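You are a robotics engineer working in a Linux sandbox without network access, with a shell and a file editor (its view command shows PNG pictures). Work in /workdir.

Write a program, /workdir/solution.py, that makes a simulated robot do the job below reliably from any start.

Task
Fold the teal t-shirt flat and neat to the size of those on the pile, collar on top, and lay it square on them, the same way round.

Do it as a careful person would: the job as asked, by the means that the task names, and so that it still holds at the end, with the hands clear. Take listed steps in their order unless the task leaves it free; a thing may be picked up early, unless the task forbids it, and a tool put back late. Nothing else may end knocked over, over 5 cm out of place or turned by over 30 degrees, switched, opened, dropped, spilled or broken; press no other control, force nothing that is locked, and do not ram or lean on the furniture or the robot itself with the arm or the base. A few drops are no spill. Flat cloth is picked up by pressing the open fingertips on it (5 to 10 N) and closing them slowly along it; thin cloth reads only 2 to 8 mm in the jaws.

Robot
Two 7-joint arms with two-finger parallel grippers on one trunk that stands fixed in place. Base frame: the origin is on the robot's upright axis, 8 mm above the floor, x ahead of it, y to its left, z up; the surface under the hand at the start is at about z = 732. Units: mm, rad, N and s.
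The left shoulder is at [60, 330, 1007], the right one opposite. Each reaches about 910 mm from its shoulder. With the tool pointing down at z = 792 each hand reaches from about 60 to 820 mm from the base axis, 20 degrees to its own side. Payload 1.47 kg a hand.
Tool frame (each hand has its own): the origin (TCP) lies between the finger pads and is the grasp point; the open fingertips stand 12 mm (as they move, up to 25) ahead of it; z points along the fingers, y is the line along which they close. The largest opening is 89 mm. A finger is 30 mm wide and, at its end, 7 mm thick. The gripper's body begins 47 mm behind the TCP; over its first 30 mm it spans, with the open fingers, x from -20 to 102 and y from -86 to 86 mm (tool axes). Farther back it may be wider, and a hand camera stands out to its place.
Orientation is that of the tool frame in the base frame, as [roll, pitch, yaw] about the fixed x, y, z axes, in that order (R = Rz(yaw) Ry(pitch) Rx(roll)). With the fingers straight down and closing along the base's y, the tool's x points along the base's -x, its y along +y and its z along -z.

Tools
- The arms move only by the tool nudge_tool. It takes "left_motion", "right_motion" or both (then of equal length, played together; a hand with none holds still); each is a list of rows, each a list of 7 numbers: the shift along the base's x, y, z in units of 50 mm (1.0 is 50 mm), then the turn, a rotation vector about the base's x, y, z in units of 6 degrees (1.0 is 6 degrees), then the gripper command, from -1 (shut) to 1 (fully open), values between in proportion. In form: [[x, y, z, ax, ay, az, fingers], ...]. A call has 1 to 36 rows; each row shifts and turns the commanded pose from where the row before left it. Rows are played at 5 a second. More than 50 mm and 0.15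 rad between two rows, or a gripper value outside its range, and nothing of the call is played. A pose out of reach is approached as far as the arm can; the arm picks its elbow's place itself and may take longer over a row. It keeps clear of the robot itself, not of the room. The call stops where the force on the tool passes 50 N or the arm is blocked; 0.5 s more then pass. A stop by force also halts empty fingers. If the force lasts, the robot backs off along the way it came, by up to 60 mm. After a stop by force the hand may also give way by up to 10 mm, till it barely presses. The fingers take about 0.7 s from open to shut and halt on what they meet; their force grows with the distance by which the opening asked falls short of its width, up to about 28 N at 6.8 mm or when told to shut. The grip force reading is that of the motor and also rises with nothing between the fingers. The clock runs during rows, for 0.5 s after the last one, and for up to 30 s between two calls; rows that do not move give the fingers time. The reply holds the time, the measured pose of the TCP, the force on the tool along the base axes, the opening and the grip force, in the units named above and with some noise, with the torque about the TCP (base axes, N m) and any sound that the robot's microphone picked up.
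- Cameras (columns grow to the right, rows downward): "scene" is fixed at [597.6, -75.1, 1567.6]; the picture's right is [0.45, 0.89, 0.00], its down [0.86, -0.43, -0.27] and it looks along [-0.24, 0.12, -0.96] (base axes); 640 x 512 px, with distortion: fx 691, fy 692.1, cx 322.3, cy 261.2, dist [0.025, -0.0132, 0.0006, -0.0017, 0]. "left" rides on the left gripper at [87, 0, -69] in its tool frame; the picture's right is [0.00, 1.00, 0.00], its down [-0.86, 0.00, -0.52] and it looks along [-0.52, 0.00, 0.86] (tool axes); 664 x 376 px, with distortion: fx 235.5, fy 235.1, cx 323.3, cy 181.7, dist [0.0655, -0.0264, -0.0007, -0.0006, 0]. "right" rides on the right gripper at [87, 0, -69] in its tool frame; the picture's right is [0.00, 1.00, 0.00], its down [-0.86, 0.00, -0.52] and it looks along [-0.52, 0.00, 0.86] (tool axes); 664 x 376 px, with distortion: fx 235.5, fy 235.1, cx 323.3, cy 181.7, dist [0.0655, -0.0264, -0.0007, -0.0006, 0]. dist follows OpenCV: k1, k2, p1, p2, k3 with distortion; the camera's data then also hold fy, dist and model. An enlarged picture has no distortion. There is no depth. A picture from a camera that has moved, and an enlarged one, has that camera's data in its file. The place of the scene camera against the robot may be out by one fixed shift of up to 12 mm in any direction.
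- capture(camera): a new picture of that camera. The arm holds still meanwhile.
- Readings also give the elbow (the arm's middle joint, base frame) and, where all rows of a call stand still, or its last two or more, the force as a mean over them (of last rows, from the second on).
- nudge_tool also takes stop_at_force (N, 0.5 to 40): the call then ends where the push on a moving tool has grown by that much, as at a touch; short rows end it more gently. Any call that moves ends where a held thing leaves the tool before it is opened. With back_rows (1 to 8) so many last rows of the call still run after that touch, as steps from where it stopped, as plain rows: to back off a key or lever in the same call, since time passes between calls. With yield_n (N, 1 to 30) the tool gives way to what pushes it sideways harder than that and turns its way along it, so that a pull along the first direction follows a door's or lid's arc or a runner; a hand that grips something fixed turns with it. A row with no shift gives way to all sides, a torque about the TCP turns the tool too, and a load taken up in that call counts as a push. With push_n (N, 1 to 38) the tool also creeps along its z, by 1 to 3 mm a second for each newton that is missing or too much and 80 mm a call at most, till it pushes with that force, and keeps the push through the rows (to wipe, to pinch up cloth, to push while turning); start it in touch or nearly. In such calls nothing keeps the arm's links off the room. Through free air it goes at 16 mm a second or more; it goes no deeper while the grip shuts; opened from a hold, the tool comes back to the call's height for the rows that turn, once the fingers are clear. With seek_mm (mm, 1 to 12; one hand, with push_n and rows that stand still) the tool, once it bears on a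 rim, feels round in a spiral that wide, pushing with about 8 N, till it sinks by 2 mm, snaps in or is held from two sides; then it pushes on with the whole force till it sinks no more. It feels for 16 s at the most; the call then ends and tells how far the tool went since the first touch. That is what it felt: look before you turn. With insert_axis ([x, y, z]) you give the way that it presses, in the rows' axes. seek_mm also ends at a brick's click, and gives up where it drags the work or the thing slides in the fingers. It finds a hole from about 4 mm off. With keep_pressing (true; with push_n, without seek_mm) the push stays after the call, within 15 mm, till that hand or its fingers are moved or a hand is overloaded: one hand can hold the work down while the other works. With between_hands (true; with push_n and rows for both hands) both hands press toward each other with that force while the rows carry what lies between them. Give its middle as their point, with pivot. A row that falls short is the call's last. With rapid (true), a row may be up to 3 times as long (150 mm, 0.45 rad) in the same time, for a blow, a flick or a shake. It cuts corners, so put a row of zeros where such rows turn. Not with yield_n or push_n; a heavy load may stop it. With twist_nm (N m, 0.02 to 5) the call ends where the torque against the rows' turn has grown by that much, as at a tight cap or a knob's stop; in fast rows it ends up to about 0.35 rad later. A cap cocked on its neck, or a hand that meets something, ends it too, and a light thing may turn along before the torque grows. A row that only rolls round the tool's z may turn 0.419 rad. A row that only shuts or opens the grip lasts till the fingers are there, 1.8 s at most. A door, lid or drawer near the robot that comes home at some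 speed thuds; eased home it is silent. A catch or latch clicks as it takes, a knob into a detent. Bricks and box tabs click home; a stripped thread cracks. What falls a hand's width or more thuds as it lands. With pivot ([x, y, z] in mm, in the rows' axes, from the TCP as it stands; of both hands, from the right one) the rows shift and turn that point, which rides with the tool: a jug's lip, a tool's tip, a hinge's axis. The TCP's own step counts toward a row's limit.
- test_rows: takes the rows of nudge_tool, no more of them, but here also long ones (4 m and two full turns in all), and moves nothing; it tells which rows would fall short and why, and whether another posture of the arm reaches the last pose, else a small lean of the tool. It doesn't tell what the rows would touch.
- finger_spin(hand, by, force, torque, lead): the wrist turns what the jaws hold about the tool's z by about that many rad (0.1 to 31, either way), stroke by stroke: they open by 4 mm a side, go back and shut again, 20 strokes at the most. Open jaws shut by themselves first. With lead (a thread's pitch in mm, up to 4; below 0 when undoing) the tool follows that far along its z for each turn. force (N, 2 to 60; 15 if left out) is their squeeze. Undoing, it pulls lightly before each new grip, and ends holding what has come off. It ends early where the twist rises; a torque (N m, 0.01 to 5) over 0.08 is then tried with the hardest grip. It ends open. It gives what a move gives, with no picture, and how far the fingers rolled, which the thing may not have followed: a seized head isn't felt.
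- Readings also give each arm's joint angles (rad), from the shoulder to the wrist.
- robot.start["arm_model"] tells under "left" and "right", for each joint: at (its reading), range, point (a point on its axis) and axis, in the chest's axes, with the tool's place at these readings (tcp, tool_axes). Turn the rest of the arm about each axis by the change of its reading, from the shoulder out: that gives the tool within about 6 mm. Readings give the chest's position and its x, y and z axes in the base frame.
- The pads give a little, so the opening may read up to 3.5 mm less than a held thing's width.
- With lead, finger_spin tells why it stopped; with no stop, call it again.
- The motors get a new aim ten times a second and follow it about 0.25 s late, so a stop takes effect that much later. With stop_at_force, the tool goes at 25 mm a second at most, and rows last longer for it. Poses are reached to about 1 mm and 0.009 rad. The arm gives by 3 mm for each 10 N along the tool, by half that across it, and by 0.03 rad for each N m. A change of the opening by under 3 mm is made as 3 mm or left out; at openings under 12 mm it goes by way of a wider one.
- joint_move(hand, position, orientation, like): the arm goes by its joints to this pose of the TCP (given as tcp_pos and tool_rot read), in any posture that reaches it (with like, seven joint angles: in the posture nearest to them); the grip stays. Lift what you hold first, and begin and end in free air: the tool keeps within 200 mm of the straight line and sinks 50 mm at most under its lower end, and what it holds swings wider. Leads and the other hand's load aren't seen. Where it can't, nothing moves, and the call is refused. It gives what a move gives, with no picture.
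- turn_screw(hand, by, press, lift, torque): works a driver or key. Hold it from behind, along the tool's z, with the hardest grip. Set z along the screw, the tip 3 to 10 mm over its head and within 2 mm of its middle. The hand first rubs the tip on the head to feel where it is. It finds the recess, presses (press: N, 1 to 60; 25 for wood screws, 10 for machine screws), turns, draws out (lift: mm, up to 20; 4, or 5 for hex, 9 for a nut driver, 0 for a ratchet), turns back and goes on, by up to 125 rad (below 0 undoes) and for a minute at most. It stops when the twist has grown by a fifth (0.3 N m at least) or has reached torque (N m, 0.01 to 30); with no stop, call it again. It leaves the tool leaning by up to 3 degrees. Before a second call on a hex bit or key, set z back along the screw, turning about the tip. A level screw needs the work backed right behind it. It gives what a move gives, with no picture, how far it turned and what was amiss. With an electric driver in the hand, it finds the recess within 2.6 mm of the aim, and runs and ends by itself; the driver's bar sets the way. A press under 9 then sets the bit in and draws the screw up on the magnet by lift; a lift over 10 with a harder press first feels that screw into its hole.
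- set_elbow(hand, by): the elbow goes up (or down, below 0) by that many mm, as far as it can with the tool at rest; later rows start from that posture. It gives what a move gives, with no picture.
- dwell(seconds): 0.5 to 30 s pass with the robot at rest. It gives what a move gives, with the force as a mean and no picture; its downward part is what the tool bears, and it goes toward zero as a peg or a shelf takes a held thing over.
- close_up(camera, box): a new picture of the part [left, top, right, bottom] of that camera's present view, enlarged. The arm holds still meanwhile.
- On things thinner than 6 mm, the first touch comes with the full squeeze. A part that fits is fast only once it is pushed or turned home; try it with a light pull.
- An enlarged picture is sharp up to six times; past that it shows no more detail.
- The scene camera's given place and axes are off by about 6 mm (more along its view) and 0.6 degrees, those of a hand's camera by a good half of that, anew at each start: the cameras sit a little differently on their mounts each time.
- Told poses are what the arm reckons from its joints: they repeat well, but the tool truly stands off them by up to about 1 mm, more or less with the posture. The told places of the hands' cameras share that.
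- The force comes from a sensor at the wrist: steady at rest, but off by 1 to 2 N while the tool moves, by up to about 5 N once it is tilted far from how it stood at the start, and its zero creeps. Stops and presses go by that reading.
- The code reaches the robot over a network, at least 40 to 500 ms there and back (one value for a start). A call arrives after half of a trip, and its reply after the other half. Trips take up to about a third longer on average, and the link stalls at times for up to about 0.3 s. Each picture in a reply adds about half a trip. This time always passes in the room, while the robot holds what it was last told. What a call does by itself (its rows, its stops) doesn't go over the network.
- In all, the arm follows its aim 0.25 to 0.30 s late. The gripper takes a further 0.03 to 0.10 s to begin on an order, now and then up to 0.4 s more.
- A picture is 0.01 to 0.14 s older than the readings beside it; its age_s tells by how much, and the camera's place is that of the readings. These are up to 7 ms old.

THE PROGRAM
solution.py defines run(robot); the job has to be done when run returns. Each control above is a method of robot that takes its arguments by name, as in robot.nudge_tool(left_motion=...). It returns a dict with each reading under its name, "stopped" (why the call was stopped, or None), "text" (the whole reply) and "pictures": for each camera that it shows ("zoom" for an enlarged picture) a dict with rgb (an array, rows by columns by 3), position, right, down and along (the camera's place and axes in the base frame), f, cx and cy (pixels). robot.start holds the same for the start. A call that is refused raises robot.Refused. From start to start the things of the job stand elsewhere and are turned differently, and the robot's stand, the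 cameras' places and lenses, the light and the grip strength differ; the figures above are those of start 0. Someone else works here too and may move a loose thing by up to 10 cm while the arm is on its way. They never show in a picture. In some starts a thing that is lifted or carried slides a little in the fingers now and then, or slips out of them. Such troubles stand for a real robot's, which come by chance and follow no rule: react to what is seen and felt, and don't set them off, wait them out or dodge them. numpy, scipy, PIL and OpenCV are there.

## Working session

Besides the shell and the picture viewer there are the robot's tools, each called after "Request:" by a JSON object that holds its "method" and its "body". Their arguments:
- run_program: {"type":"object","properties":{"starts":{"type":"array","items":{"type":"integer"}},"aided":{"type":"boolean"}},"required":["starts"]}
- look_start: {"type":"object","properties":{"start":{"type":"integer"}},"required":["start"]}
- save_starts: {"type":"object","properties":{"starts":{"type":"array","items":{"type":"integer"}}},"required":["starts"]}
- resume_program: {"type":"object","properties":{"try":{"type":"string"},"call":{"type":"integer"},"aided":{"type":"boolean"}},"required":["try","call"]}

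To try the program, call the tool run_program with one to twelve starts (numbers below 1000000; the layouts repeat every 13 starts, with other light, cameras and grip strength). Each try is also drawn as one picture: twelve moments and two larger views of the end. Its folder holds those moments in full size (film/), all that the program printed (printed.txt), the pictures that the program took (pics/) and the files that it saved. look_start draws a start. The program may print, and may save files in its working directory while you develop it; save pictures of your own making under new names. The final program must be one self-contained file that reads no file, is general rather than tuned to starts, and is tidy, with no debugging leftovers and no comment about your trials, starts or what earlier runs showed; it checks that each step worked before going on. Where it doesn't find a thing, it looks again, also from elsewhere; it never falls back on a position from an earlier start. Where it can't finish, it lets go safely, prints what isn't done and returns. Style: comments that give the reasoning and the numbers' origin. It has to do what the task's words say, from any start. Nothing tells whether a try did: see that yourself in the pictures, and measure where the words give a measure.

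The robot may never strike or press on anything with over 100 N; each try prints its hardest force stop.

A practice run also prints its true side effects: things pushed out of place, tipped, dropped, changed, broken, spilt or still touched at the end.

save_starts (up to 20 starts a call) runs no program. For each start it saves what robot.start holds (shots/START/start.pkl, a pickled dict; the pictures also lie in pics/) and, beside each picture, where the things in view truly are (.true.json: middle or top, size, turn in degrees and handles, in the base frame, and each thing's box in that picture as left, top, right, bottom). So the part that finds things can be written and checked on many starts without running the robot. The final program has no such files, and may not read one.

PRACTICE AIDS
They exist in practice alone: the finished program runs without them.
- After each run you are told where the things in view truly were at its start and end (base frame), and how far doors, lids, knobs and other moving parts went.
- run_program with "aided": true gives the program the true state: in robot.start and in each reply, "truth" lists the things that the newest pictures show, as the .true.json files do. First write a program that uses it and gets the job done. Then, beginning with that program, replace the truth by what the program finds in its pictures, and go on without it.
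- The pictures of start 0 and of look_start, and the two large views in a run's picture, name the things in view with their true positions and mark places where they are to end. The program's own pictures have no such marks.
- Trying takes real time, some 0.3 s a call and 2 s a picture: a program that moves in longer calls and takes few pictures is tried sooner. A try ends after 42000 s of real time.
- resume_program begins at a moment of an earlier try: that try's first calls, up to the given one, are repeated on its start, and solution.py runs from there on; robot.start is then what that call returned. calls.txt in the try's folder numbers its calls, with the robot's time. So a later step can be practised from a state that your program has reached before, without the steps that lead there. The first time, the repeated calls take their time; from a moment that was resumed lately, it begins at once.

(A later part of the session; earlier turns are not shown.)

```bash
cd /workdir && cat src/00_head.py src/20_arms.py
```

```text
import contextlib
import functools
import itertools
import re

import cv2
import numpy as np
from scipy import ndimage, optimize
from scipy.spatial import cKDTree
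from scipy.spatial.transform import Rotation

HANDS = ("left", "right")
OTHER = {"left": "right", "right": "left"}
UP = np.array([0.0, 0.0, 1.0])


class Setback(Exception):
    """A step did not work; the shirt can be taken up again from where it lies."""


class OutOfReach(Setback):
    """A step cannot be done in the way asked; nothing has moved."""


class GiveUp(Exception):
    """The job cannot be finished."""


# ------------------------------------------------------------------ geometry

def norm(v):
    return np.linalg.norm(v, axis=-1)


def unit(v):
    return np.asarray(v, float) / max(norm(v), 1e-9)


def direction(angle):
    return np.stack([np.cos(angle), np.sin(angle)], -1)


def bearing(v):
    v = np.asarray(v)
    return np.arctan2(v[..., 1], v[..., 0])


def wrap(angle):
    return (angle + np.pi) % (2 * np.pi) - np.pi


def leftward(v):
    """v turned by a quarter turn, anticlockwise as seen from above."""
    v = np.asarray(v)
    return np.stack([-v[..., 1], v[..., 0]], -1)


def turn(axis, angle):
    return Rotation.from_rotvec(np.asarray(axis, float) * angle).as_matrix()


def turn_between(start, end):
    return Rotation.from_matrix(end @ start.T).as_rotvec()


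def swing(towards, angle):
    """The turn that swings downward-pointing fingertips towards a level direction."""
    return turn([towards[1], -towards[0], 0.0], angle)


def tool(heading, lean=0.0):
    """Fingers down, camera side towards heading, tips swung that way by lean."""
    return swing(direction(heading), lean) @ turn(UP, heading) @ np.diag([1.0, -1.0, -1.0])


# ----------------------------------------------------------------------- arms

WIDE = 89.0                             # the jaws' largest opening
TIP = np.array([0.0, 0.0, 24.5])        # the shut fingertips, in tool axes
FINGER_HALF = 15.0                      # half a finger's width
LENS = np.array([87.0, 0.0, -69.0])     # the hand camera, in tool axes
# Balls that enclose the fingers, the gripper, the wrist and the camera: x, y, z from the tips, and radius.
HAND_SHAPE = np.array([(0, 12, -15, 20), (0, -12, -15, 20), (0, 25, -48, 26), (0, -25, -48, 26),
                       (0, 40, -88, 34), (0, -40, -88, 34), (0, 22, -130, 44), (0, -22, -130, 44),
                       (0, 0, -180, 46), (0, 0, -230, 50), (0, 0, -280, 56),
                       (94, 0, -110, 34), (58, 0, -155, 22)], float)
HAND_GAP = 8.0                          # the least room left between the two hands
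WRIST_TURN = 2.3                        # of the wrist's 3.05 rad either way; the arm's posture uses up the rest
STRAIGHT = np.eye(3)                    # no turn
CARRY, BRISK = 45.0, 90.0               # mm a row: with cloth in the jaws, and with empty hands


def shortening(opening):
    """How far the fingertips draw back as they open: they swing on 55 mm links, straight at 18 mm."""
    return 54.4 - np.sqrt(55.0 ** 2 - (opening / 2 - 9) ** 2)


class Pose:
    """Where a hand's fingertips are, how the tool is turned and how far the jaws are open."""

    def __init__(self, point, rot, opening):
        self.point, self.rot, self.opening = np.asarray(point, float), rot, opening

    @property
    def tcp(self):
        return self.point - self.rot @ TIP

    def moved(self, shift=0.0, opening=None):
        return Pose(self.point + shift, self.rot, self.opening if opening is None else opening)

    def lowest(self):
        """Height of the lowest corner of the fingertips and of the gripper's body."""
        tips = [(x, y * (self.opening / 2 + 7), -shortening(self.opening))
                for x in (-FINGER_HALF, FINGER_HALF) for y in (-1, 1)]
        body = [(x, y, -47 - TIP[2]) for x in (-20, 102) for y in (-86, 86)]
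        return self.point[2] + np.min(np.array(tips + body) @ self.rot[2])

    def resting(self, z):
        """The pose, raised or lowered till its lowest corner is at z."""
        return self.moved((z - self.lowest()) * UP)

    def gap(self, other):
        """Clear distance between two hands; the robot's own check leaves out grippers and cameras."""
        mine, theirs = (pose.point + HAND_SHAPE[:, :3] @ pose.rot.T for pose in (self, other))
        return np.min(norm(mine[:, None] - theirs) - HAND_SHAPE[:, 3:] - HAND_SHAPE[:, 3])

    def towards(self, other, share):
        return Pose(self.point + (other.point - self.point) * share,
                    turn(turn_between(self.rot, other.rot), share) @ self.rot,
                    self.opening + (other.opening - self.opening) * share)


class Arms:
    """Moves the hands along paths. A path is a list of legs: ({hand: Pose}, mm a row)."""

    def __init__(self, robot):
        self.robot = robot
        self.state = robot.start
        self.aim = {hand: self.measured(hand) for hand in HANDS}
        for hand in HANDS: #D
            if self.aim[hand].opening < 15 and self.state[hand + '_finger_force'] > 5: self.aim[hand].opening = 0 #D
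        note(robot.start); _DBG['calls'] = 0 #D
        self.floor = 870.0  # the least height for a wrist's middle; set when the table has been felt
        self.shoulder = {}
        for hand in HANDS:
            model = robot.start["arm_model"][hand]
            joints = np.array(model["point"])
            self.shoulder[hand] = joints[0] + self.state["chest position"]
        # Both arms are built alike. 20 mm are kept back from the stretched arm's span.
        self.span = norm(joints[3] - joints[0]) + norm(joints[4] - joints[3]) - 20
        hand_axis, from_wrist = np.array(model["tool_axes"][2]), np.array(model["tcp"]) - joints[4]
        self.hand_length = from_wrist @ hand_axis + TIP[2]
        self.hand_offset = norm(np.cross(from_wrist, hand_axis))

    def measured(self, hand):
        rot = Rotation.from_euler("xyz", self.state[hand + "_tool_rot"]).as_matrix()
        return Pose(self.state[hand + "_tcp_pos"] + rot @ TIP, rot, self.state[hand + "_gripper_width"])

    def force(self, hand):
        return np.array(self.state[hand + "_contact_force"])

    def holds(self, hand):
        """Empty jaws shut to nothing; the thinnest pinch of cloth keeps them about 2 mm apart."""
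        return self.aim[hand].opening == 0 and self.state[hand + "_gripper_width"] > 0.7

    def easy_posture(self, hand, pose):
        """Joint angles near those that reach a pose with the elbow up, which leaves every joint most room."""
        sign = self.robot.start["arm_model"][hand]["axis"][0][2]
        return [float(sign * bearing(pose.point - self.shoulder[hand])), 0, 0, 1.8, 0, 1.2, 0]

    def cramped(self, hand):
        """Whether the elbow has swung so far aside that one more errand could take a joint to its end."""
        off = np.subtract(self.state[hand + "_joint angles"], self.easy_posture(hand, self.aim[hand]))
        return np.abs(off[[0, 2]]).max() > 1.0

    # What the arms can reach

    def outward(self, hand, point):
        return unit(point[:2] - self.shoulder[hand][:2])

    def stretch(self, hand, pose):
        """Distance from shoulder to wrist, which sits off the tool's axis on the shoulder's side."""
        rel = pose.point - self.hand_length * pose.rot[:, 2] - self.shoulder[hand]
        along = rel @ pose.rot[:, 2]
        return np.hypot(along, norm(rel - along * pose.rot[:, 2]) - self.hand_offset)

    def wrist_height(self, pose):
        return pose.point[2] - self.hand_length * pose.rot[2, 2] - self.hand_offset * norm(pose.rot[:2, 2])

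    def reaches(self, hand, pose):
        return self.stretch(hand, pose) <= self.span

    def lean_needed(self, hand, places, z):
        """The outward lean, in degrees, that lets the fingertips reach these places; 999 if none does."""
        leans = np.radians(np.arange(0, 91, 5))
        rise = z - self.shoulder[hand][2] + self.hand_length * np.cos(leans) - self.hand_offset * np.sin(leans)
        reach = self.hand_length * np.sin(leans) + self.hand_offset * np.cos(leans)
        reach = np.where(np.abs(rise) < self.span, reach + np.sqrt(np.abs(self.span ** 2 - rise ** 2)), 0)
        last = np.argmax(reach) + 1
        distance = norm(np.asarray(places)[..., :2] - self.shoulder[hand][:2])
        lean = np.interp(distance, reach[:last], np.degrees(leans[:last]), right=999)
        return np.where(distance < 250, 999, lean)  # nearer than this the hand meets its own arm's foot

    def eased(self, hand, pose):
        """The pose, with the tool leant outward as far as it must be to get there."""
        step = swing(self.outward(hand, pose.point), np.radians(3))
        while not self.reaches(hand, pose):
            leant = Pose(pose.point, step @ pose.rot, pose.opening)
            if self.wrist_height(leant) < self.floor or self.stretch(hand, leant) > self.stretch(hand, pose):
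                break
            pose = leant
        return pose

    def viewpoint(self, hand, eye, target):
        """The pose that sees target from eye, or from as near to eye as the arm gets."""
        eye = np.array(eye, float)
        for _ in range(40):
            outward = self.outward(hand, eye)
            sight = unit(target - eye)
            # With 24 degrees of lean the spot under the camera lies in the picture's finger-free part.
            rot = swing(unit(sight[:2]), np.arccos(-sight[2])) @ tool(bearing(outward), np.radians(24))
            pose = Pose(eye + rot @ (TIP - LENS), rot, WIDE)
            if self.reaches(hand, pose):
                break
            eye -= np.append(15 * outward, 3)
        return pose

    # Moving

    @staticmethod
    def row(a, b):
        return [*((b.tcp - a.tcp) / 50).tolist(), *(np.degrees(turn_between(a.rot, b.rot)) / 6).tolist(),
                float(np.clip(2 * b.opening / WIDE - 1, -1, 1))]

    def rows(self, path, whole=False):
        """The path as rows for each hand (with whole, one row a leg), each row's leg, and the last poses."""
        now = {hand: self.aim[hand] for poses, _ in path for hand in poses}
        rows, legs = {hand: [] for hand in now}, []
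        for leg, (poses, pace) in enumerate(path):
            count = 1
            for hand, pose in poses.items():
                angle = norm(turn_between(now[hand].rot, pose.rot))
                way = norm(pose.point - now[hand].point) + TIP[2] * angle
                jaws = abs(pose.opening - now[hand].opening)
                # A plain row may turn 0.15 rad, a rapid one more; the jaws make about 30 mm in a row.
                count = max(count, way / pace, angle / (0.24 if pace > CARRY else 0.14), jaws / 30)
            count = 1 if whole else int(np.ceil(count - 1e-6))
            for hand, start in now.items():
                steps = [start.towards(poses.get(hand, start), k / count) for k in range(count + 1)]
                rows[hand] += [self.row(a, b) for a, b in zip(steps, steps[1:])]
            legs += [leg] * count
            now.update(poses)
        return rows, legs, now

    def hands_clear(self, path):
        now = dict(self.aim)
        for poses, _ in path:
            for share in (0.33, 0.66, 1):
                left, right = (now[hand].towards(poses.get(hand, now[hand]), share) for hand in HANDS)
                if left.gap(right) < HAND_GAP:
                    return False
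            now.update(poses)
        return True

    def can(self, path):
        """Whether the robot finds the whole path in reach and clear of itself."""
        rows = self.rows(path[:36], whole=True)[0]
        try:
            text = self.robot.test_rows(**{hand + "_motion": rows[hand] for hand in rows})["text"]
        except self.robot.Refused as refusal:
            text = str(refusal)
        note({}); 'every row' in text or log('test', text) #D
        return "every row is in reach" in text

    def go(self, path, **options):
        """Plays a path; returns why it was stopped, or None. A hand that falls short goes on with its next leg."""
        rows, legs, ends = self.rows(path)
        if max(pace for _, pace in path) > CARRY:
            options["rapid"] = True
        for first in range(0, len(legs), 36):
            self.state = self.robot.nudge_tool(
                **{hand + "_motion": rows[hand][first:first + 36] for hand in rows}, **options)
            note(self.state) #D
            stopped = self.state["stopped"]
            cut = re.search(r"(?:stopped in|(left|right) hand out of reach.*?) rows? (\d+)", self.state["text"])
            if cut or stopped:
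                break
        last = min(first + int(cut[2]) if cut else first + 36, len(legs)) - 1
        for hand, end in ends.items():
            # Rows count from the commanded pose. Where a call was cut off, that is where the hand stands.
            there = self.measured(hand)
            short = norm(there.point - end.point) > 8 or norm(turn_between(there.rot, end.rot)) > 0.06
            log(' ', hand[0], len(rows[hand]), there.point, 'w', there.opening, 'F', self.force(hand), 'q', np.array(self.state[hand + '_joint angles']).round(1), *(('SHORT', there.point - end.point, norm(turn_between(there.rot, end.rot))) if short else ())) #D
            self.aim[hand] = there.moved(opening=(rows[hand][last][6] + 1) * WIDE / 2) if short or cut or stopped else end
        extra = [l for l in self.state['text'].split('\n') if not l.startswith(('left_', 'right_', 'chest', 'time', 'left joints', 'right joints', 'truth'))] #D
        if extra: log('   !', ' / '.join(extra)[:400]) #D
        if cut and not stopped:
            # Each new start from the measured pose adds to a press, so that must not go on for long.
            if max(norm(self.force(hand)) for hand in ends) > 20:
                return f"the {cut[1]} hand fell short"
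            (poses, pace), *rest = path[legs[last]:]
            if len(poses) == 2:
                rest.insert(0, ({OTHER[cut[1]]: poses[OTHER[cut[1]]]}, pace))
            return self.go(rest, **options) if rest else None
        return stopped

    def swing_to(self, hand, pose):
        """Goes to a pose by the joints, into the easy posture."""
        self.state = self.robot.joint_move(
            hand=hand, position=pose.tcp.tolist(), like=self.easy_posture(hand, pose),
            orientation=Rotation.from_matrix(pose.rot).as_euler("xyz").tolist())
        note(self.state); log('  jm', hand, np.array(self.state[hand + '_joint angles']).round(1)) #D
        self.aim[hand] = self.measured(hand).moved(opening=self.aim[hand].opening)

    # Seeing

    def picture(self, hand, box=None):
        """A picture of a hand camera, whole or enlarged; "clear" marks what its fingers do not hide."""
        reply = self.robot.capture(camera=hand) if box is None else self.robot.close_up(camera=hand, box=box)
        note(reply) #D
        picture = balanced(reply["pictures"][hand if box is None else "zoom"])
        return dict(picture, clear=self.clear_of_fingers(hand, picture))

    def clear_of_fingers(self, hand, picture):
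        pose = self.measured(hand)
        clear = np.ones(picture["rgb"].shape[:2], np.uint8)
        for side in (-1, 1):
            # A finger and its links, a few mm too large: (half width, thickness, distance from the tip).
            shape = [(x * half, side * (pose.opening / 2 + y), z - shortening(pose.opening))
                     for half, thick, z in ((19, 12, 3), (20, 20, -35), (22, 40, -60))
                     for x in (-1, 1) for y in (-5, thick)]
            pixels = project(dict(picture, dist=np.zeros(5)), pose.point + np.array(shape) @ pose.rot.T)
            cv2.fillConvexPoly(clear, cv2.convexHull(np.rint(pixels).astype(np.int32)), 0)
        return clear > 0
```

```bash
cd /workdir && cat src/10_see.py src/30_shirt.py
```

```text
# ------------------------------------------------------------------- pictures

def project(picture, points):
    """Pixels of base-frame points; far outside the picture for points that it cannot show."""
    rel = np.asarray(points, np.float32) - np.float32(picture["position"])
    depth = rel @ np.float32(picture["along"])
    x, y = (np.clip(rel @ np.float32(picture[axis]) / np.maximum(depth, 1), -5, 5) for axis in ("right", "down"))
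    k1, k2, p1, p2, k3 = (float(k) for k in picture.get("dist", np.zeros(5)))
    r2 = x * x + y * y
    gain = 1 + r2 * (k1 + r2 * (k2 + r2 * k3))
    u = picture["cx"] + picture["f"] * (x * gain + 2 * p1 * x * y + p2 * (r2 + 2 * x * x))
    v = picture["cy"] + picture.get("fy", picture["f"]) * (y * gain + p1 * (r2 + 2 * y * y) + 2 * p2 * x * y)
    pixels = np.stack([u, v], -1).astype(np.float32)
    pixels[(depth < 1) | (gain < 0.9)] = -1e4  # past the picture's corners the lens model folds back
    return pixels


def rays(picture, pixels):
    """Base-frame directions of sight through pixels."""
    matrix = np.array([[picture["f"], 0, picture["cx"]],
                       [0, picture.get("fy", picture["f"]), picture["cy"]], [0, 0, 1]])
    flat = cv2.undistortPoints(np.array(pixels, float).reshape(-1, 1, 2), matrix,
                               np.array(picture.get("dist", np.zeros(5)), float))[:, 0]
    return flat @ np.array([picture["right"], picture["down"]]) + picture["along"]


def on_plane(picture, pixels, z):
    """Where the sight lines through pixels meet the level plane at height z."""
    sight = rays(picture, pixels)
    eye = np.asarray(picture["position"])
    return (eye + sight * ((z - eye[2]) / np.minimum(sight[:, 2:], -1e-3)))[:, :2]


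def meeting_point(eyes, sights):
    """The point nearest to several sight lines."""
    across = [np.eye(3) - np.outer(unit(s), unit(s)) for s in sights]
    return np.linalg.lstsq(sum(across), sum(a @ e for a, e in zip(across, eyes)), rcond=None)[0]


def balanced(picture):
    """The picture without its colour cast, judged by its bright greyish pixels (the table top)."""
    pixels = picture["rgb"][::4, ::4].reshape(-1, 3).astype(np.float32)
    bright = pixels.max(1)
    grey = (np.ptp(pixels, axis=1) < 0.22 * bright) & (bright > 90) & (bright < 250)
    if grey.mean() < 0.03:
        return picture
    cast = np.median(pixels[grey] / pixels[grey].mean(1, keepdims=True), 0)
    return dict(picture, rgb=np.clip(picture["rgb"] / cast + 0.5, 0, 255).astype(np.uint8))


def tealness(rgb):
    """How far red falls short of green and blue: about 0.5 on teal, 0 on grey, in any light."""
    red, green, blue = cv2.split(cv2.GaussianBlur(rgb, (3, 3), 0.7).astype(np.float32))
    score = (np.minimum(green, blue) - red) / (np.maximum(green, blue) + 8)
    return np.where((blue > 0.6 * green) & (blue < 1.35 * green), score, 0)


TEAL = 0.2  # a pixel that is half shirt and half (brighter) table scores about this


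def disc(radius):
    return cv2.getStructuringElement(cv2.MORPH_ELLIPSE, (2 * int(radius) + 1,) * 2)


def opened(mask, radius):
    return cv2.morphologyEx(mask.astype(np.uint8), cv2.MORPH_OPEN, disc(radius)) > 0


def grown(mask, radius):
    return cv2.dilate(mask.astype(np.uint8), disc(radius)) > 0


def largest(mask):
    count, labels, stats, _ = cv2.connectedComponentsWithStats(mask.astype(np.uint8))
    return labels == 1 + np.argmax(stats[1:, cv2.CC_STAT_AREA]) if count > 1 else mask.astype(bool)


def middle_pixel(mask):
    return np.argwhere(mask).mean(0)[::-1]


def shirt_pixels(picture):
    return largest(opened(tealness(picture["rgb"]) > TEAL, 2))


class Top:
    """A square grid on a level plane, on which pictures are laid as if seen from straight above."""

    def __init__(self, centre, half, pitch):
        self.pitch = pitch
        self.size = int(2 * half / pitch)
        self.origin = np.asarray(centre[:2], float) - half
        steps = np.arange(self.size, dtype=np.float32)
        self.xy = self.point(np.stack(np.meshgrid(steps, steps), -1)).astype(np.float32)

    def point(self, pixel):
        return self.origin + np.asarray(pixel) * self.pitch

    def pixel(self, point):
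        return (np.asarray(point) - self.origin) / self.pitch

    def lay(self, picture, z, *images):
        pixels = project(picture, np.dstack([self.xy, np.full(self.xy.shape[:2], z, np.float32)]))
        return [cv2.remap(image, pixels, None, cv2.INTER_LINEAR) for image in images]

    def read(self, image, points):
        index = np.clip(np.rint(self.pixel(points)).astype(int), 0, self.size - 1)
        return image[index[..., 1], index[..., 0]]

    def fill(self, polygon):
        mask = np.zeros((self.size, self.size), np.uint8)
        cv2.fillPoly(mask, [np.rint(self.pixel(polygon) * 16).astype(np.int32)], 1, shift=4)
        return mask > 0

    def outline(self, mask):
        """The mask's outer edge, anticlockwise as seen from above."""
        found = cv2.findContours(mask.astype(np.uint8), cv2.RETR_EXTERNAL, cv2.CHAIN_APPROX_NONE)[0]
        edge = max(found, key=cv2.contourArea)
        return self.point(edge[::1 if cv2.contourArea(edge, True) > 0 else -1, 0])

    def depth(self, mask):
        """Distance to the mask's edge in mm: above zero inside, below outside."""
        inside, outside = (cv2.distanceTransform(m.astype(np.uint8), cv2.DIST_L2, 5) for m in (mask, ~mask))
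        return np.where(mask, inside - 0.5, 0.5 - outside) * self.pitch

    def area(self, mask):
        return mask.sum() * self.pitch ** 2


def table_pixels(rgb, shirt, clear):
    """The smooth patch round the shirt that has the colour of the shirt's surroundings."""
    shade = np.log(cv2.GaussianBlur(rgb, (0, 0), 1.5).astype(np.float32) + 8)
    ring = grown(shirt, 22) & ~grown(shirt, 10) & clear
    if not ring.any():
        return ring
    change = shade - np.median(shade[ring], 0)
    light = change.mean(2)
    slope = np.hypot(*np.gradient(light))
    # Lamps and lens change the brightness across the top by far more than its tint, but slowly.
    alike = (norm(change - light[..., None]) < 0.06) & (np.abs(light) < 0.5) & (slope < 0.015) & clear
    labels = cv2.connectedComponents(opened(alike, 4).astype(np.uint8))[1]
    votes = np.bincount(labels[ring], minlength=2)[1:]
    return labels == 1 + np.argmax(votes) if votes.any() else np.zeros_like(ring)


# ------------------------------------------------------------------ the shirt

# A flat t-shirt's outline, in mm: across from its middle line, and along from the hem to the collar.
HEM, ARMPIT, CUFF_LOW, CUFF_TOP, SHOULDER, NECK = np.array(
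    [(155, 0), (156, 250), (195, 245), (240, 322), (145, 384), (47, 427)], float)
HALF_OUTLINE = np.array([HEM, ARMPIT, CUFF_LOW, CUFF_TOP, SHOULDER, NECK, (20, 414)])
MIRROR = np.array([-1.0, 1.0])
OUTLINE = np.vstack([HALF_OUTLINE, (HALF_OUTLINE * MIRROR)[::-1]])


def traced(polygon, step):
    """Evenly spaced points round a closed polygon."""
    ring = np.vstack([polygon, polygon[:1]])
    way = np.append(0, np.cumsum(norm(np.diff(ring, axis=0))))
    marks = np.arange(0, way[-1], step)
    return np.stack([np.interp(marks, way, ring[:, k]) for k in (0, 1)], -1)


TRACE = traced(OUTLINE, 8)
BODY_TRACE = TRACE[(TRACE[:, 1] >= SHOULDER[1]) | (TRACE[:, 1] < 220)]  # the sleeves lie too variously to count

# A folded shirt like those on the pile, about its middle. The hem lies level with the shoulders' corners.
WIDTH, LENGTH = 188.0, 229.0
COLLAR = 78.0  # the collar's seams lie within this distance of the middle between its tips
CORNER = np.array([WIDTH / 2, np.interp(WIDTH / 2, (NECK[0], SHOULDER[0]), (NECK[1], SHOULDER[1]))])
HALF_FOLDED = np.array([(WIDTH / 2, NECK[1] - LENGTH), CORNER, *HALF_OUTLINE[-2:]]) - (0, NECK[1] - LENGTH / 2)
FOLDED = np.vstack([HALF_FOLDED, (HALF_FOLDED * MIRROR)[::-1]])
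FLAT_AREA, FOLDED_AREA = (cv2.contourArea(np.float32(shape)) for shape in (OUTLINE, FOLDED))


class Frame:
    """A garment's own axes on the table: across, and along towards its collar."""

    def __init__(self, origin, angle):
        self.origin, self.angle = np.asarray(origin, float), angle
        self.along = direction(angle)
        self.across = -leftward(self.along)

    def way(self, own):
        return np.asarray(own) @ np.array([self.across, self.along])

    def place(self, own):
        return self.origin + self.way(own)

    def own(self, place):
        return (np.asarray(place) - self.origin) @ np.array([self.across, self.along]).T


def fit_outline(edge, model, frames):
    """Slides the model's points onto an edge from several first guesses: the best frame and its mean miss."""
    tree = cKDTree(edge)

    def slid(frame, limits):
        for limit in limits:
            miss, index = tree.query(frame.place(model))
            weight = 1 / (1 + (miss / limit) ** 2) ** 2
            own, seen = (np.average(points, 0, weight) for points in (model, edge[index]))
            m = ((model - own) * weight[:, None]).T @ (edge[index] - seen)
            angle = np.arctan2(m[0, 1] - m[1, 0], m[0, 0] + m[1, 1]) + np.pi / 2
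            frame = Frame(seen - Frame((0, 0), angle).way(own), angle)
        return frame, np.minimum(tree.query(frame.place(model))[0], 30).mean()

    best, _ = min((slid(frame, (60, 60, 40, 40, 25, 25, 15, 15)) for frame in frames), key=lambda result: result[1])
    return slid(best, np.linspace(30, 10, 40))


def fit_folded(edge, angles):
    """The frame of a folded shirt with this outline, and the mean miss of its shape.

    The outline is first scaled to the model's area, since a lens is known to 2 or 3 % only."""
    centre = edge.mean(0)
    scale = np.sqrt(FOLDED_AREA / cv2.contourArea(np.float32(edge)))
    return fit_outline(centre + scale * (edge - centre), traced(FOLDED, 5), [Frame(centre, a) for a in angles])


def coloured(rgb):
    """Pixels of a strong colour other than teal."""
    hsv = cv2.cvtColor(cv2.GaussianBlur(rgb, (3, 3), 0.7), cv2.COLOR_RGB2HSV)
    return (hsv[..., 1] > 105) & (hsv[..., 2] > 70) & (tealness(rgb) < TEAL / 2)


def cloth_score(rgb):
    """Like tealness, but the chest print counts as cloth too. Also marks the print."""
    score = tealness(rgb)
    teal = opened(score > TEAL, 1)
    within = np.zeros(score.shape, np.uint8)
    if teal.any():
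        cv2.fillConvexPoly(within, cv2.convexHull(np.argwhere(teal & largest(grown(teal, 3)))[:, ::-1]), 1)
    red, green, blue = cv2.split(cv2.GaussianBlur(rgb, (3, 3), 0.7).astype(np.float32))
    # Yellow, and its blend with teal, lacks blue; the orange of the pile also lacks green.
    yellow = np.where((within > 0) & (green > 0.76 * red), (green - blue) / (green + 8), 0)
    burnt_out = green > 215  # there the print pales
    return np.maximum(score, yellow), (yellow > np.where(burnt_out, 0.15, 0.4)) & (red > 0.9 * green)


def shadow_lines(rgb, cloth):
    """By what share plain teal cloth is darker than that within 1 cm, on a grid of 2 mm."""
    plain = ~grown(~cloth | (tealness(rgb) < 0.33), 2)
    shade = np.log(rgb[..., 1:].mean(2, dtype=np.float32) + 8)
    near, round_about = (cv2.GaussianBlur(shade * plain, (0, 0), sigma)
                         / (cv2.GaussianBlur(np.float32(plain), (0, 0), sigma) + 1e-6) for sigma in (1, 5))
    return (round_about - near) * plain


class Sight:
    """The shirt as seen from above: what one picture shows as cloth and no other as bare."""

    def __init__(self, pictures, centre, z, half=450):
        self.top = top = Top(centre, half, 2.0)
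        score = np.full((top.size, top.size), np.inf, np.float32)
        printed, self.shadow = np.zeros(score.shape, bool), np.zeros(score.shape)
        for picture in pictures:
            layers = np.dstack([*cloth_score(picture["rgb"]), picture["clear"]])
            cloth, colour, clear = cv2.split(top.lay(picture, z, layers.astype(np.float32))[0])
            score = np.where(clear > 0.99, np.minimum(score, cloth), score)
            printed |= colour > 0.5
            self.shadow = np.maximum(self.shadow, shadow_lines(top.lay(picture, z, picture["rgb"])[0], clear > 0.99))
        self.unseen = np.isinf(score)
        self.mask = ndimage.binary_fill_holes(largest(opened((score > TEAL) & ~self.unseen, 1)))
        self.area = top.area(self.mask)
        if self.area < 3000:
            raise Setback("the shirt is not in view")
        self.print_area = top.area(printed & ~grown(~self.mask, 3))
        self.edge = top.outline(self.mask)
        self.centre = top.point(middle_pixel(self.mask))
        self.whole = (grown(self.mask, 2) & self.unseen).sum() < 15
        self.rgb = np.zeros((top.size, top.size, 3), np.uint8) #D
        for p in pictures: #D
            rgb, clear = top.lay(p, z, p['rgb'], p['clear'].astype(np.float32)); self.rgb[clear > 0.99] = rgb[clear > 0.99] #D

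    def inward(self, place, radius=35):
        """From a place on the edge towards the cloth round it."""
        cloth = self.top.xy[self.mask]
        return unit(cloth[norm(cloth - place) < radius].mean(0) - place)

    def edge_along(self, place, way):
        """Where a line from a place on the cloth leaves it."""
        line = place + np.arange(0, 300)[:, None] * unit(way)
        return line[np.argmin(self.top.read(self.mask, line))]

    def reach(self, frame, way, low, high):
        """How far the outline reaches along one of the frame's axes, between two marks on the other."""
        own = frame.own(self.edge)
        other = own @ np.abs(way[::-1])
        return np.max(own[(other >= low) & (other <= high)] @ way, initial=-np.inf)

    def creases(self, margin):
        """Where folds and edges cast shadows, this far inside the outline. The knit's mottle stays under 8 %."""
        return (self.shadow > 0.08) & (self.top.depth(self.mask) > margin)

    def tips(self):
        """The corners of the outline, sharpest first, each with the share of cloth in a disc round it."""
        kernel = disc(30 / self.top.pitch).astype(np.float32)
        share = self.top.read(cv2.filter2D(self.mask.astype(np.float32), -1, kernel / kernel.sum()), self.edge)
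        found = []
        for k in np.argsort(share):
            if share[k] < 0.44 and all(norm(self.edge[k] - place) > 45 for place, _ in found):
                found.append((self.edge[k], share[k]))
        return found

    def neck(self):
        """The neck's frame, if the outline shows it: a shallow notch between two tips, on a line of symmetry."""
        hull = np.sort(cv2.convexHull(self.edge.astype(np.float32), returnPoints=False)[:, 0])
        best, neck = 0.835, None  # about the hollow of a shoulder, up to 83 % of a flat shirt mirrors onto itself
        for i, j in zip(hull, np.roll(hull, -1)):
            a, b = self.edge[[i, j]]
            half = norm(b - a) / 2
            if not 0.7 < half / NECK[0] < 1.3 or norm((a + b) / 2 - self.centre) < 178:
                continue
            chord = Frame((a + b) / 2, bearing(leftward(a - b)))
            notch = chord.own(np.roll(self.edge, -i, 0)[:(j - i) % len(self.edge)])
            depth = -notch[np.abs(notch[:, 0]) < 15, 1].mean()
            # 40 mm from the tips, flat shoulders have fallen away by 18 mm.
            falls = [-self.reach(chord, (0, 1), u - 5, u + 5) for u in (half + 40, -half - 40)]
            axis = Frame(chord.origin, bearing(chord.origin - self.centre))
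            symmetry = self.top.read(self.mask, axis.place(axis.own(self.top.xy[self.mask]) * MIRROR)).mean()
            if 4 < depth < 28 and 2 < min(falls) and max(falls) < 45 and symmetry > best:
                best, neck = symmetry, axis
        return neck

    def beside(self, neck, distance):
        """The places on the outline at this distance either side of the neck."""
        edge = np.roll(self.edge, -np.argmin(norm(self.edge - neck.origin)), 0)
        return edge[norm(edge - neck.origin) > distance][[0, -1]]
```

```bash
cd /workdir && cat src/05_dbg.py src/70_resume.py src/80_x.py; cat dev/resume.py dev/ed.py; cat dev/sf.py; ls runs | tail -20; python3 dev/sf.py '033_*'
```

```text
import time as _time, pickle as _pickle
_T0 = _time.time()
_DBG = dict(n=0, calls=0, sim=0.0, truth=None)
def log(*a):
    with open('log.txt', 'a') as f:
        with np.printoptions(precision=2, suppress=True, linewidth=200):
            print(f"[{_time.time()-_T0:5.0f} {_DBG['sim']:5.1f} c{_DBG['calls']}]", *[np.round(np.clip(x, -9999, 9999)).astype(int).tolist() if isinstance(x, np.ndarray) and x.size and np.abs(x).max() > 20 else (round(float(x), 2) if isinstance(x, (float, np.floating)) else x) for x in a], file=f)
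def note(reply):
    _DBG['calls'] += 1
    _DBG['sim'] = reply.get('time', _DBG['sim'])
    for t in reply.get('truth') or []:
        if 'teal' in t['name']: _DBG['truth'] = t
        if 'orange' in t['name']: _DBG['pile'] = t
def dump(name, obj):
    _pickle.dump(obj, open(name + '.pkl', 'wb'))
def show(name, top, rgb, lines=(), points=()):
    im = np.ascontiguousarray(rgb[..., ::-1]).copy()
    for l in lines:
        cv2.polylines(im, [np.round(top.pixel(np.asarray(l)[..., :2])).astype(np.int32)], True, (0, 255, 255), 1)
    for p in points:
        cv2.circle(im, tuple(int(v) for v in np.round(top.pixel(np.asarray(p)[:2]))), 4, (255, 0, 255), 1)
    t = _DBG['truth']
    if t:
        for p, c in zip(t['own_corners'] + [t['neck']], [(0, 0, 255), (0, 0, 255), (255, 0, 0), (255, 0, 0), (255, 255, 255)]):
            cv2.circle(im, tuple(int(v) for v in np.round(top.pixel(np.array(p[:2])))), 2, c, -1)
        log('truth', name, {k: v for k, v in t.items() if k not in ('name', 'box')})
    _DBG['n'] += 1
    cv2.imwrite(f"v{_DBG['n']:02d}_{name}.jpg", im.transpose(1, 0, 2)[::-1, ::-1], [cv2.IMWRITE_JPEG_QUALITY, 92])


VARIANTS = {}
def record(job, sight, picture, hand, height):
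    name = _DBG.get('name', 'heap')
    log('look', name, sight.area, sight.print_area, sight.whole)
    show(name, sight.top, sight.rgb, [], []); dump(f"s{_DBG['n']:02d}", dict(mask=np.packbits(sight.mask), origin=sight.top.origin, truth=_DBG['truth'], z=job.z, name=name, print_area=sight.print_area, call=_DBG['calls'] + 1,
        table=job.table_edge, pile=(job.pile.origin, job.pile.angle), pile_height=job.pile_height, hands=job.hands, where=job.where, shirt=_DBG.get('shirt')))
    px = project(picture, np.c_[sight.edge, np.full(len(sight.edge), job.z + height)]); px = px[px[:, 0] > -5000]
    lo, hi = np.maximum(px.min(0) - 16, 0), np.minimum(px.max(0) + 16, (663, 375))
    cv2.imwrite(f"z{_DBG['n']:02d}_{name}.jpg", job.arms.picture(hand, [int(v) for v in (*lo, *hi)])['rgb'][..., ::-1])
def side_view(job, hand):
    target = job.at(job.pile.origin, 50)
    job.arms.go([({hand: job.arms.viewpoint(hand, job.at(job.pile.place((200, 110)), 290), target)}, BRISK)])
    p = job.arms.picture(hand); c = project(p, target[None])[0]; r = 150 * p['f'] / norm(target - p['position'])
    cv2.imwrite(f"z{_DBG['n']:02d}_xside.jpg", job.arms.picture(hand, [int(v) for v in (max(c[0]-1.3*r, 0), max(c[1]-r, 0), min(c[0]+1.3*r, 663), min(c[1]+r, 375))])['rgb'][..., ::-1])
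    job.arms.go([(job.viewpoints(job.pile.origin, hand), BRISK)])


def spy(job, name, step):
    hand = OTHER[list(step)[0]]
    if hand not in job.hands: return
    target = list(step.values())[0].point - 40 * UP
    eye = job.at((min(target[0], 520) - 150, target[1] + 380), 330)
    job.arms.go([({hand: job.arms.viewpoint(hand, eye, target)}, BRISK)])
    p = job.arms.picture(hand); c = project(p, target[None])[0]; r = 150 * p['f'] / norm(target - p['position'])
    cv2.imwrite(f"z{_DBG['n']:02d}_x{name}.jpg", job.arms.picture(hand, [int(v) for v in (max(c[0]-1.3*r, 0), max(c[1]-r, 0), min(c[0]+1.3*r, 663), min(c[1]+r, 375))])['rgb'][..., ::-1])




def stereo(job, name, place, ground, height=300, base=80, half=140):
    hand = job.nearer(place); arms = job.arms; views = job.viewpoints(place, hand, ground + height); pose = views[hand]; pics = []
    for s in (-0.5, 0.5):
        arms.go([({**views, hand: pose.moved(s * base * pose.rot[:, 1])}, BRISK)])
        p = arms.picture(hand); px = project(p, [job.at(place + half * direction(a), ground + 20) for a in np.arange(0, 6.3, 0.3)])
        lo, hi = np.maximum(px.min(0), 0), np.minimum(px.max(0), (663, 375))
        q = arms.picture(hand, [int(v) for v in (*lo, *hi)]); q.pop('clear'); pics.append(q)
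    _DBG['n'] += 1
    dump(f"r{_DBG['n']:02d}_{name}", dict(pics=pics, place=place, z=job.z + ground, truth=_DBG['truth'], half=half))
    cv2.imwrite(f"z{_DBG['n']:02d}_r{name}.jpg", q['rgb'][..., ::-1])


ARM = {'left': {'at': [0.83339, -0.19757, -0.35989, 2.15723, -0.07505, 1.17059, -2.63213], 'range': [[-3.05433, 3.05433], [-2.02458, 2.05949], [-3.05433, 3.05433], [-0.05236, 3.15905], [-3.05433, 3.05433], [-1.65806, 3.10669], [-3.05433, 3.05433]], 'point': [[60.0, 330.0, 0.0], [60.0, 330.0, 0.0], [21.3, 372.6, 287.3], [67.4, 349.3, 296.9], [371.9, 185.9, 234.7], [371.9, 185.9, 234.7], [438.3, 148.9, 137.7]], 'axis': [[0.0, 0.0, -1.0], [0.7403, 0.6723, 0.0], [0.1319, -0.1453, -0.9806], [0.4607, 0.8849, -0.0691], [-0.8041, 0.4491, 0.3896], [0.4876, 0.8731, 0.0], [0.0, 0.0, 1.0]], 'slides': [False, False, False, False, False, False, False], 'tcp': [438.3, 148.9, -12.1], 'tool_axes': [[-1.0, -0.0001, 0.0], [-0.0001, 1.0, 0.0], [0.0, 0.0, -1.0]]}, 'right': {'at': [1.15384, -0.33632, -0.65048, 2.11883, -0.20822, 1.29905, -2.55342], 'range': [[-3.05433, 3.05433], [-2.02458, 2.05949], [-3.05433, 3.05433], [-0.05236, 3.15905], [-3.05433, 3.05433], [-1.65806, 3.10669], [-3.05433, 3.05433]], 'point': [[60.0, -330.0, 0.0], [60.0, -330.0, 0.0], [20.8, -418.4, 276.6], [65.9, -395.2, 290.4], [366.3, -214.4, 271.7], [366.3, -214.4, 271.7], [429.6, -172.2, 174.8]], 'axis': [[0.0, 0.0, 1.0], [-0.9143, 0.405, 0.0], [-0.1337, -0.3018, 0.944], [-0.4961, 0.8449, 0.1999], [0.8019, 0.5342, -0.2677], [-0.5542, 0.8324, 0.0007], [0.0003, 0.001, -1.0]], 'slides': [False, False, False, False, False, False, False], 'tcp': [429.6, -172.0, 25.0], 'tool_axes': [[-1.0, 0.0006, -0.0003], [0.0006, 1.0, 0.001], [0.0003, 0.001, -1.0]]}}
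STATES = [{'time': 124.2, 'z': 748.2976360218009, 'table': [[370.0, -546.0], [695.0, -536.0], [835.0, -531.0], [960.0, -521.0], [965.0, -516.0], [970.0, -506.0], [970.0, -481.0], [965.0, -361.0], [900.0, 599.0], [895.0, 659.0], [885.0, 669.0], [705.0, 674.0], [660.0, 674.0], [260.0, 654.0], [255.0, 649.0], [250.0, 634.0], [250.0, 629.0], [255.0, 439.0], [285.0, -211.0], [300.0, -411.0], [305.0, -476.0], [310.0, -526.0], [315.0, -541.0], [325.0, -546.0]], 'pile': ([531.1, -140.2], 0.2167807551845482), 'pile_height': 40.37685645977672, 'hands': ('left', 'right'), 'where': [524.0, 308.0], 'shirt': ([313.91045556624147, 266.94400866504026], -0.028553273525478096), 'V': {}}]
def resumed(robot):
    robot.start.setdefault('arm_model', ARM)
    s = min(STATES, key=lambda s: abs(s['time'] - robot.start['time'])); V.update(s['V']); log('variant', V)
    job = Job(robot); job.z = s['z']; job.arms.floor = job.z + 110; job.where = np.array(s['where']); job.hands = s['hands']
    job.plan = plan = Top(job.where, 900, 5.0); job.table_edge = np.array(s['table']); job.on_table = plan.depth(plan.fill(job.table_edge))
    job.pile = Frame(*s['pile']); job.pile_height = s['pile_height']; job.off_pile = -plan.depth(plan.fill(job.pile.place(FOLDED))); job.placer = 'right'
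    if s['shirt']: job.shirt = Frame(*s['shirt'])
    return job

def pic(self, name, target, hands=('right',)):
    _DBG['n'] += 1
    p = self.robot.capture(camera='scene')['pictures']['scene']; c = project(p, np.array([target]))[0]; r = 130
    box = [int(v) for v in (max(c[0]-1.25*r, 0), max(c[1]-r, 0), min(c[0]+1.25*r, 639), min(c[1]+r, 511))]; log('box', box)
    if box[2] - box[0] > 40 and box[3] - box[1] > 40: p = self.robot.close_up(camera='scene', box=box)['pictures']['zoom']
    cv2.imwrite(f"z{_DBG['n']:02d}_a{name}.jpg", cv2.resize(p['rgb'][..., ::-1], (470, 376)))
    for h in hands: cv2.imwrite(f"z{_DBG['n']:02d}_{h[0]}{name}.jpg", self.arms.picture(h, [120, 130, 540, 368])['rgb'][..., ::-1])

def run(robot):
    self = resumed(robot); arms = self.arms
    target = arms.aim['right'].point; log(arms.aim['right'].rot, arms.aim['right'].lowest() - self.z, target[2] - self.z)
    pic(self, 'end', target)
    for k, leg in enumerate(self.release(dict(arms.aim), [self.shirt.across] * 2, 15)):
        self.go([leg]); pic(self, f'leg{k}', target)
"""resume.py TRY:NN[:key=value...] ... : writes src/70_resume.py, which restores the job's state at those records."""
import sys,pickle,numpy as np,re
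states=[]
for a in sys.argv[1:]:
    t,n,*kv=a.split(':'); s=pickle.load(open(f'/workdir/runs/{t}/s{int(n):02d}.pkl','rb'))
    tm=float([l for l in open(f'/workdir/runs/{t}/calls.txt') if l.split()[0]==str(s['call'])][0].split()[1])
    states.append(dict(time=tm,z=float(s['z']),table=np.round(s['table']).tolist(),pile=(np.round(s['pile'][0],1).tolist(),float(s['pile'][1])),pile_height=float(s['pile_height']),hands=s['hands'],where=np.round(s['where']).tolist(),
        shirt=s.get('shirt'),V={k:eval(v) for k,v in (x.split('=') for x in kv)}))
    print(t,s['name'],'call',s['call'],'time',tm)
arm=open('/workdir/old/src_v3/59_xlib.py').readline()
open('/workdir/src/70_resume.py','w').write(f'''

{arm}STATES = {states!r}
def resumed(robot):
    robot.start.setdefault('arm_model', ARM)
    s = min(STATES, key=lambda s: abs(s['time'] - robot.start['time'])); V.update(s['V']); log('variant', V)
    job = Job(robot); job.z = s['z']; job.arms.floor = job.z + 110; job.where = np.array(s['where']); job.hands = s['hands']
    job.plan = plan = Top(job.where, 900, 5.0); job.table_edge = np.array(s['table']); job.on_table = plan.depth(plan.fill(job.table_edge))
    job.pile = Frame(*s['pile']); job.pile_height = s['pile_height']; job.off_pile = -plan.depth(plan.fill(job.pile.place(FOLDED))); job.placer = 'right'
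    if s['shirt']: job.shirt = Frame(*s['shirt'])
    return job
''')
def sub(f,a,b,n=1):
    s=open(f).read(); assert s.count(a)>=1,(f,a); open(f,'w').write(s.replace(a,b) if n==0 else s.replace(a,b,n))
def between(f,a,b,new):
    s=open(f).read(); i=s.index(a); j=s.index(b,i) if b else len(s); open(f,'w').write(s[:i]+new+s[j:])
A,B,J,SE,SH,H='src/20_arms.py','src/40_bench.py','src/50_job.py','src/10_see.py','src/30_shirt.py','src/00_head.py'
import sys,glob,re,numpy as np
rows=[]
for f in sorted(sum((glob.glob(f'/workdir/runs/{a}/log.txt') for a in sys.argv[1:]),[])):
    sides=[];g=None;n=0
    for l in open(f):
        l=l.split('] ',1)[-1]
        if l.startswith('lay '): line=float(l.split('] ')[1].split()[0]); near=not l.split('[')[2].startswith('-'); n=0
        if l.startswith('side '): sides.append(eval(l[5:]))
        if l.startswith('no way'): sides=[]
        if l.startswith('grips') and sides: g=(eval(l[l.index('['):]),sides); sides=[]
        if l.startswith('widths') and g:
            w=eval(l[l.index('['):]); gr,sd=g; g=None
            if len(gr)<2: continue
            k=0 if sd[-1][0]>0 else 1; second=w[1-k][3]<130
            if min(w[k])>140: continue
            off=[int((x[1]-(line-90)+90)%180-90) for x in gr]
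            rows.append((max(map(abs,off)),f"{f.split('/')[-2].replace('start','')} {'N' if near else 'F'}{1+second} cuff{abs(sd[-2][0])} off{off} lean{[x[2] for x in gr]} end{[x[3] for x in gr]} {w[k]}".replace(', ',',')))
rows.sort()
print('\n'.join(r for o,r in rows if o>10))
W=np.array([eval(r.split()[-1]) for o,r in rows if o<=10]); print(len(W),W.mean(0).round(),W.std(0).round(1),W.min(0),W.max(0))
print('\n'.join(r for o,r in rows if o<=10 and min(eval(r.split()[-1]))<78))
032_start29
032_start34
032_start48
032_start62
032_start7
032_start75
032_start88
033_start200
033_start201
033_start202
033_start203
033_start204
033_start205
033_start206
033_start207
033_start208
033_start209
033_start210
033_start211
034_start206
033_206 N1 cuff246 off[18,3] lean[30,0] end[45,28] [84,83,82,85,87]
033_206 N1 cuff241 off[19,4] lean[29,0] end[45,28] [86,83,85,85,87]
033_206 F2 cuff205 off[-5,40] lean[0,36] end[28,59] [-14,74,89,93,88]
033_211 N2 cuff244 off[48,1] lean[0,0] end[28,27] [87,87,78,75,67]
033_206 N2 cuff238 off[50,4] lean[-6,0] end[23,28] [86,80,76,69,65]
25 [88. 89. 88. 87. 87.] [6.2 3.7 3.3 2.7 3.3] [68 80 83 83 81] [98 97 95 93 93]
033_202 F2 cuff236 off[0,0] lean[6,0] end[28,28] [68,80,88,93,89]
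033_206 F1 cuff236 off[-1,-1] lean[0,0] end[28,18] [74,82,83,84,87]
```

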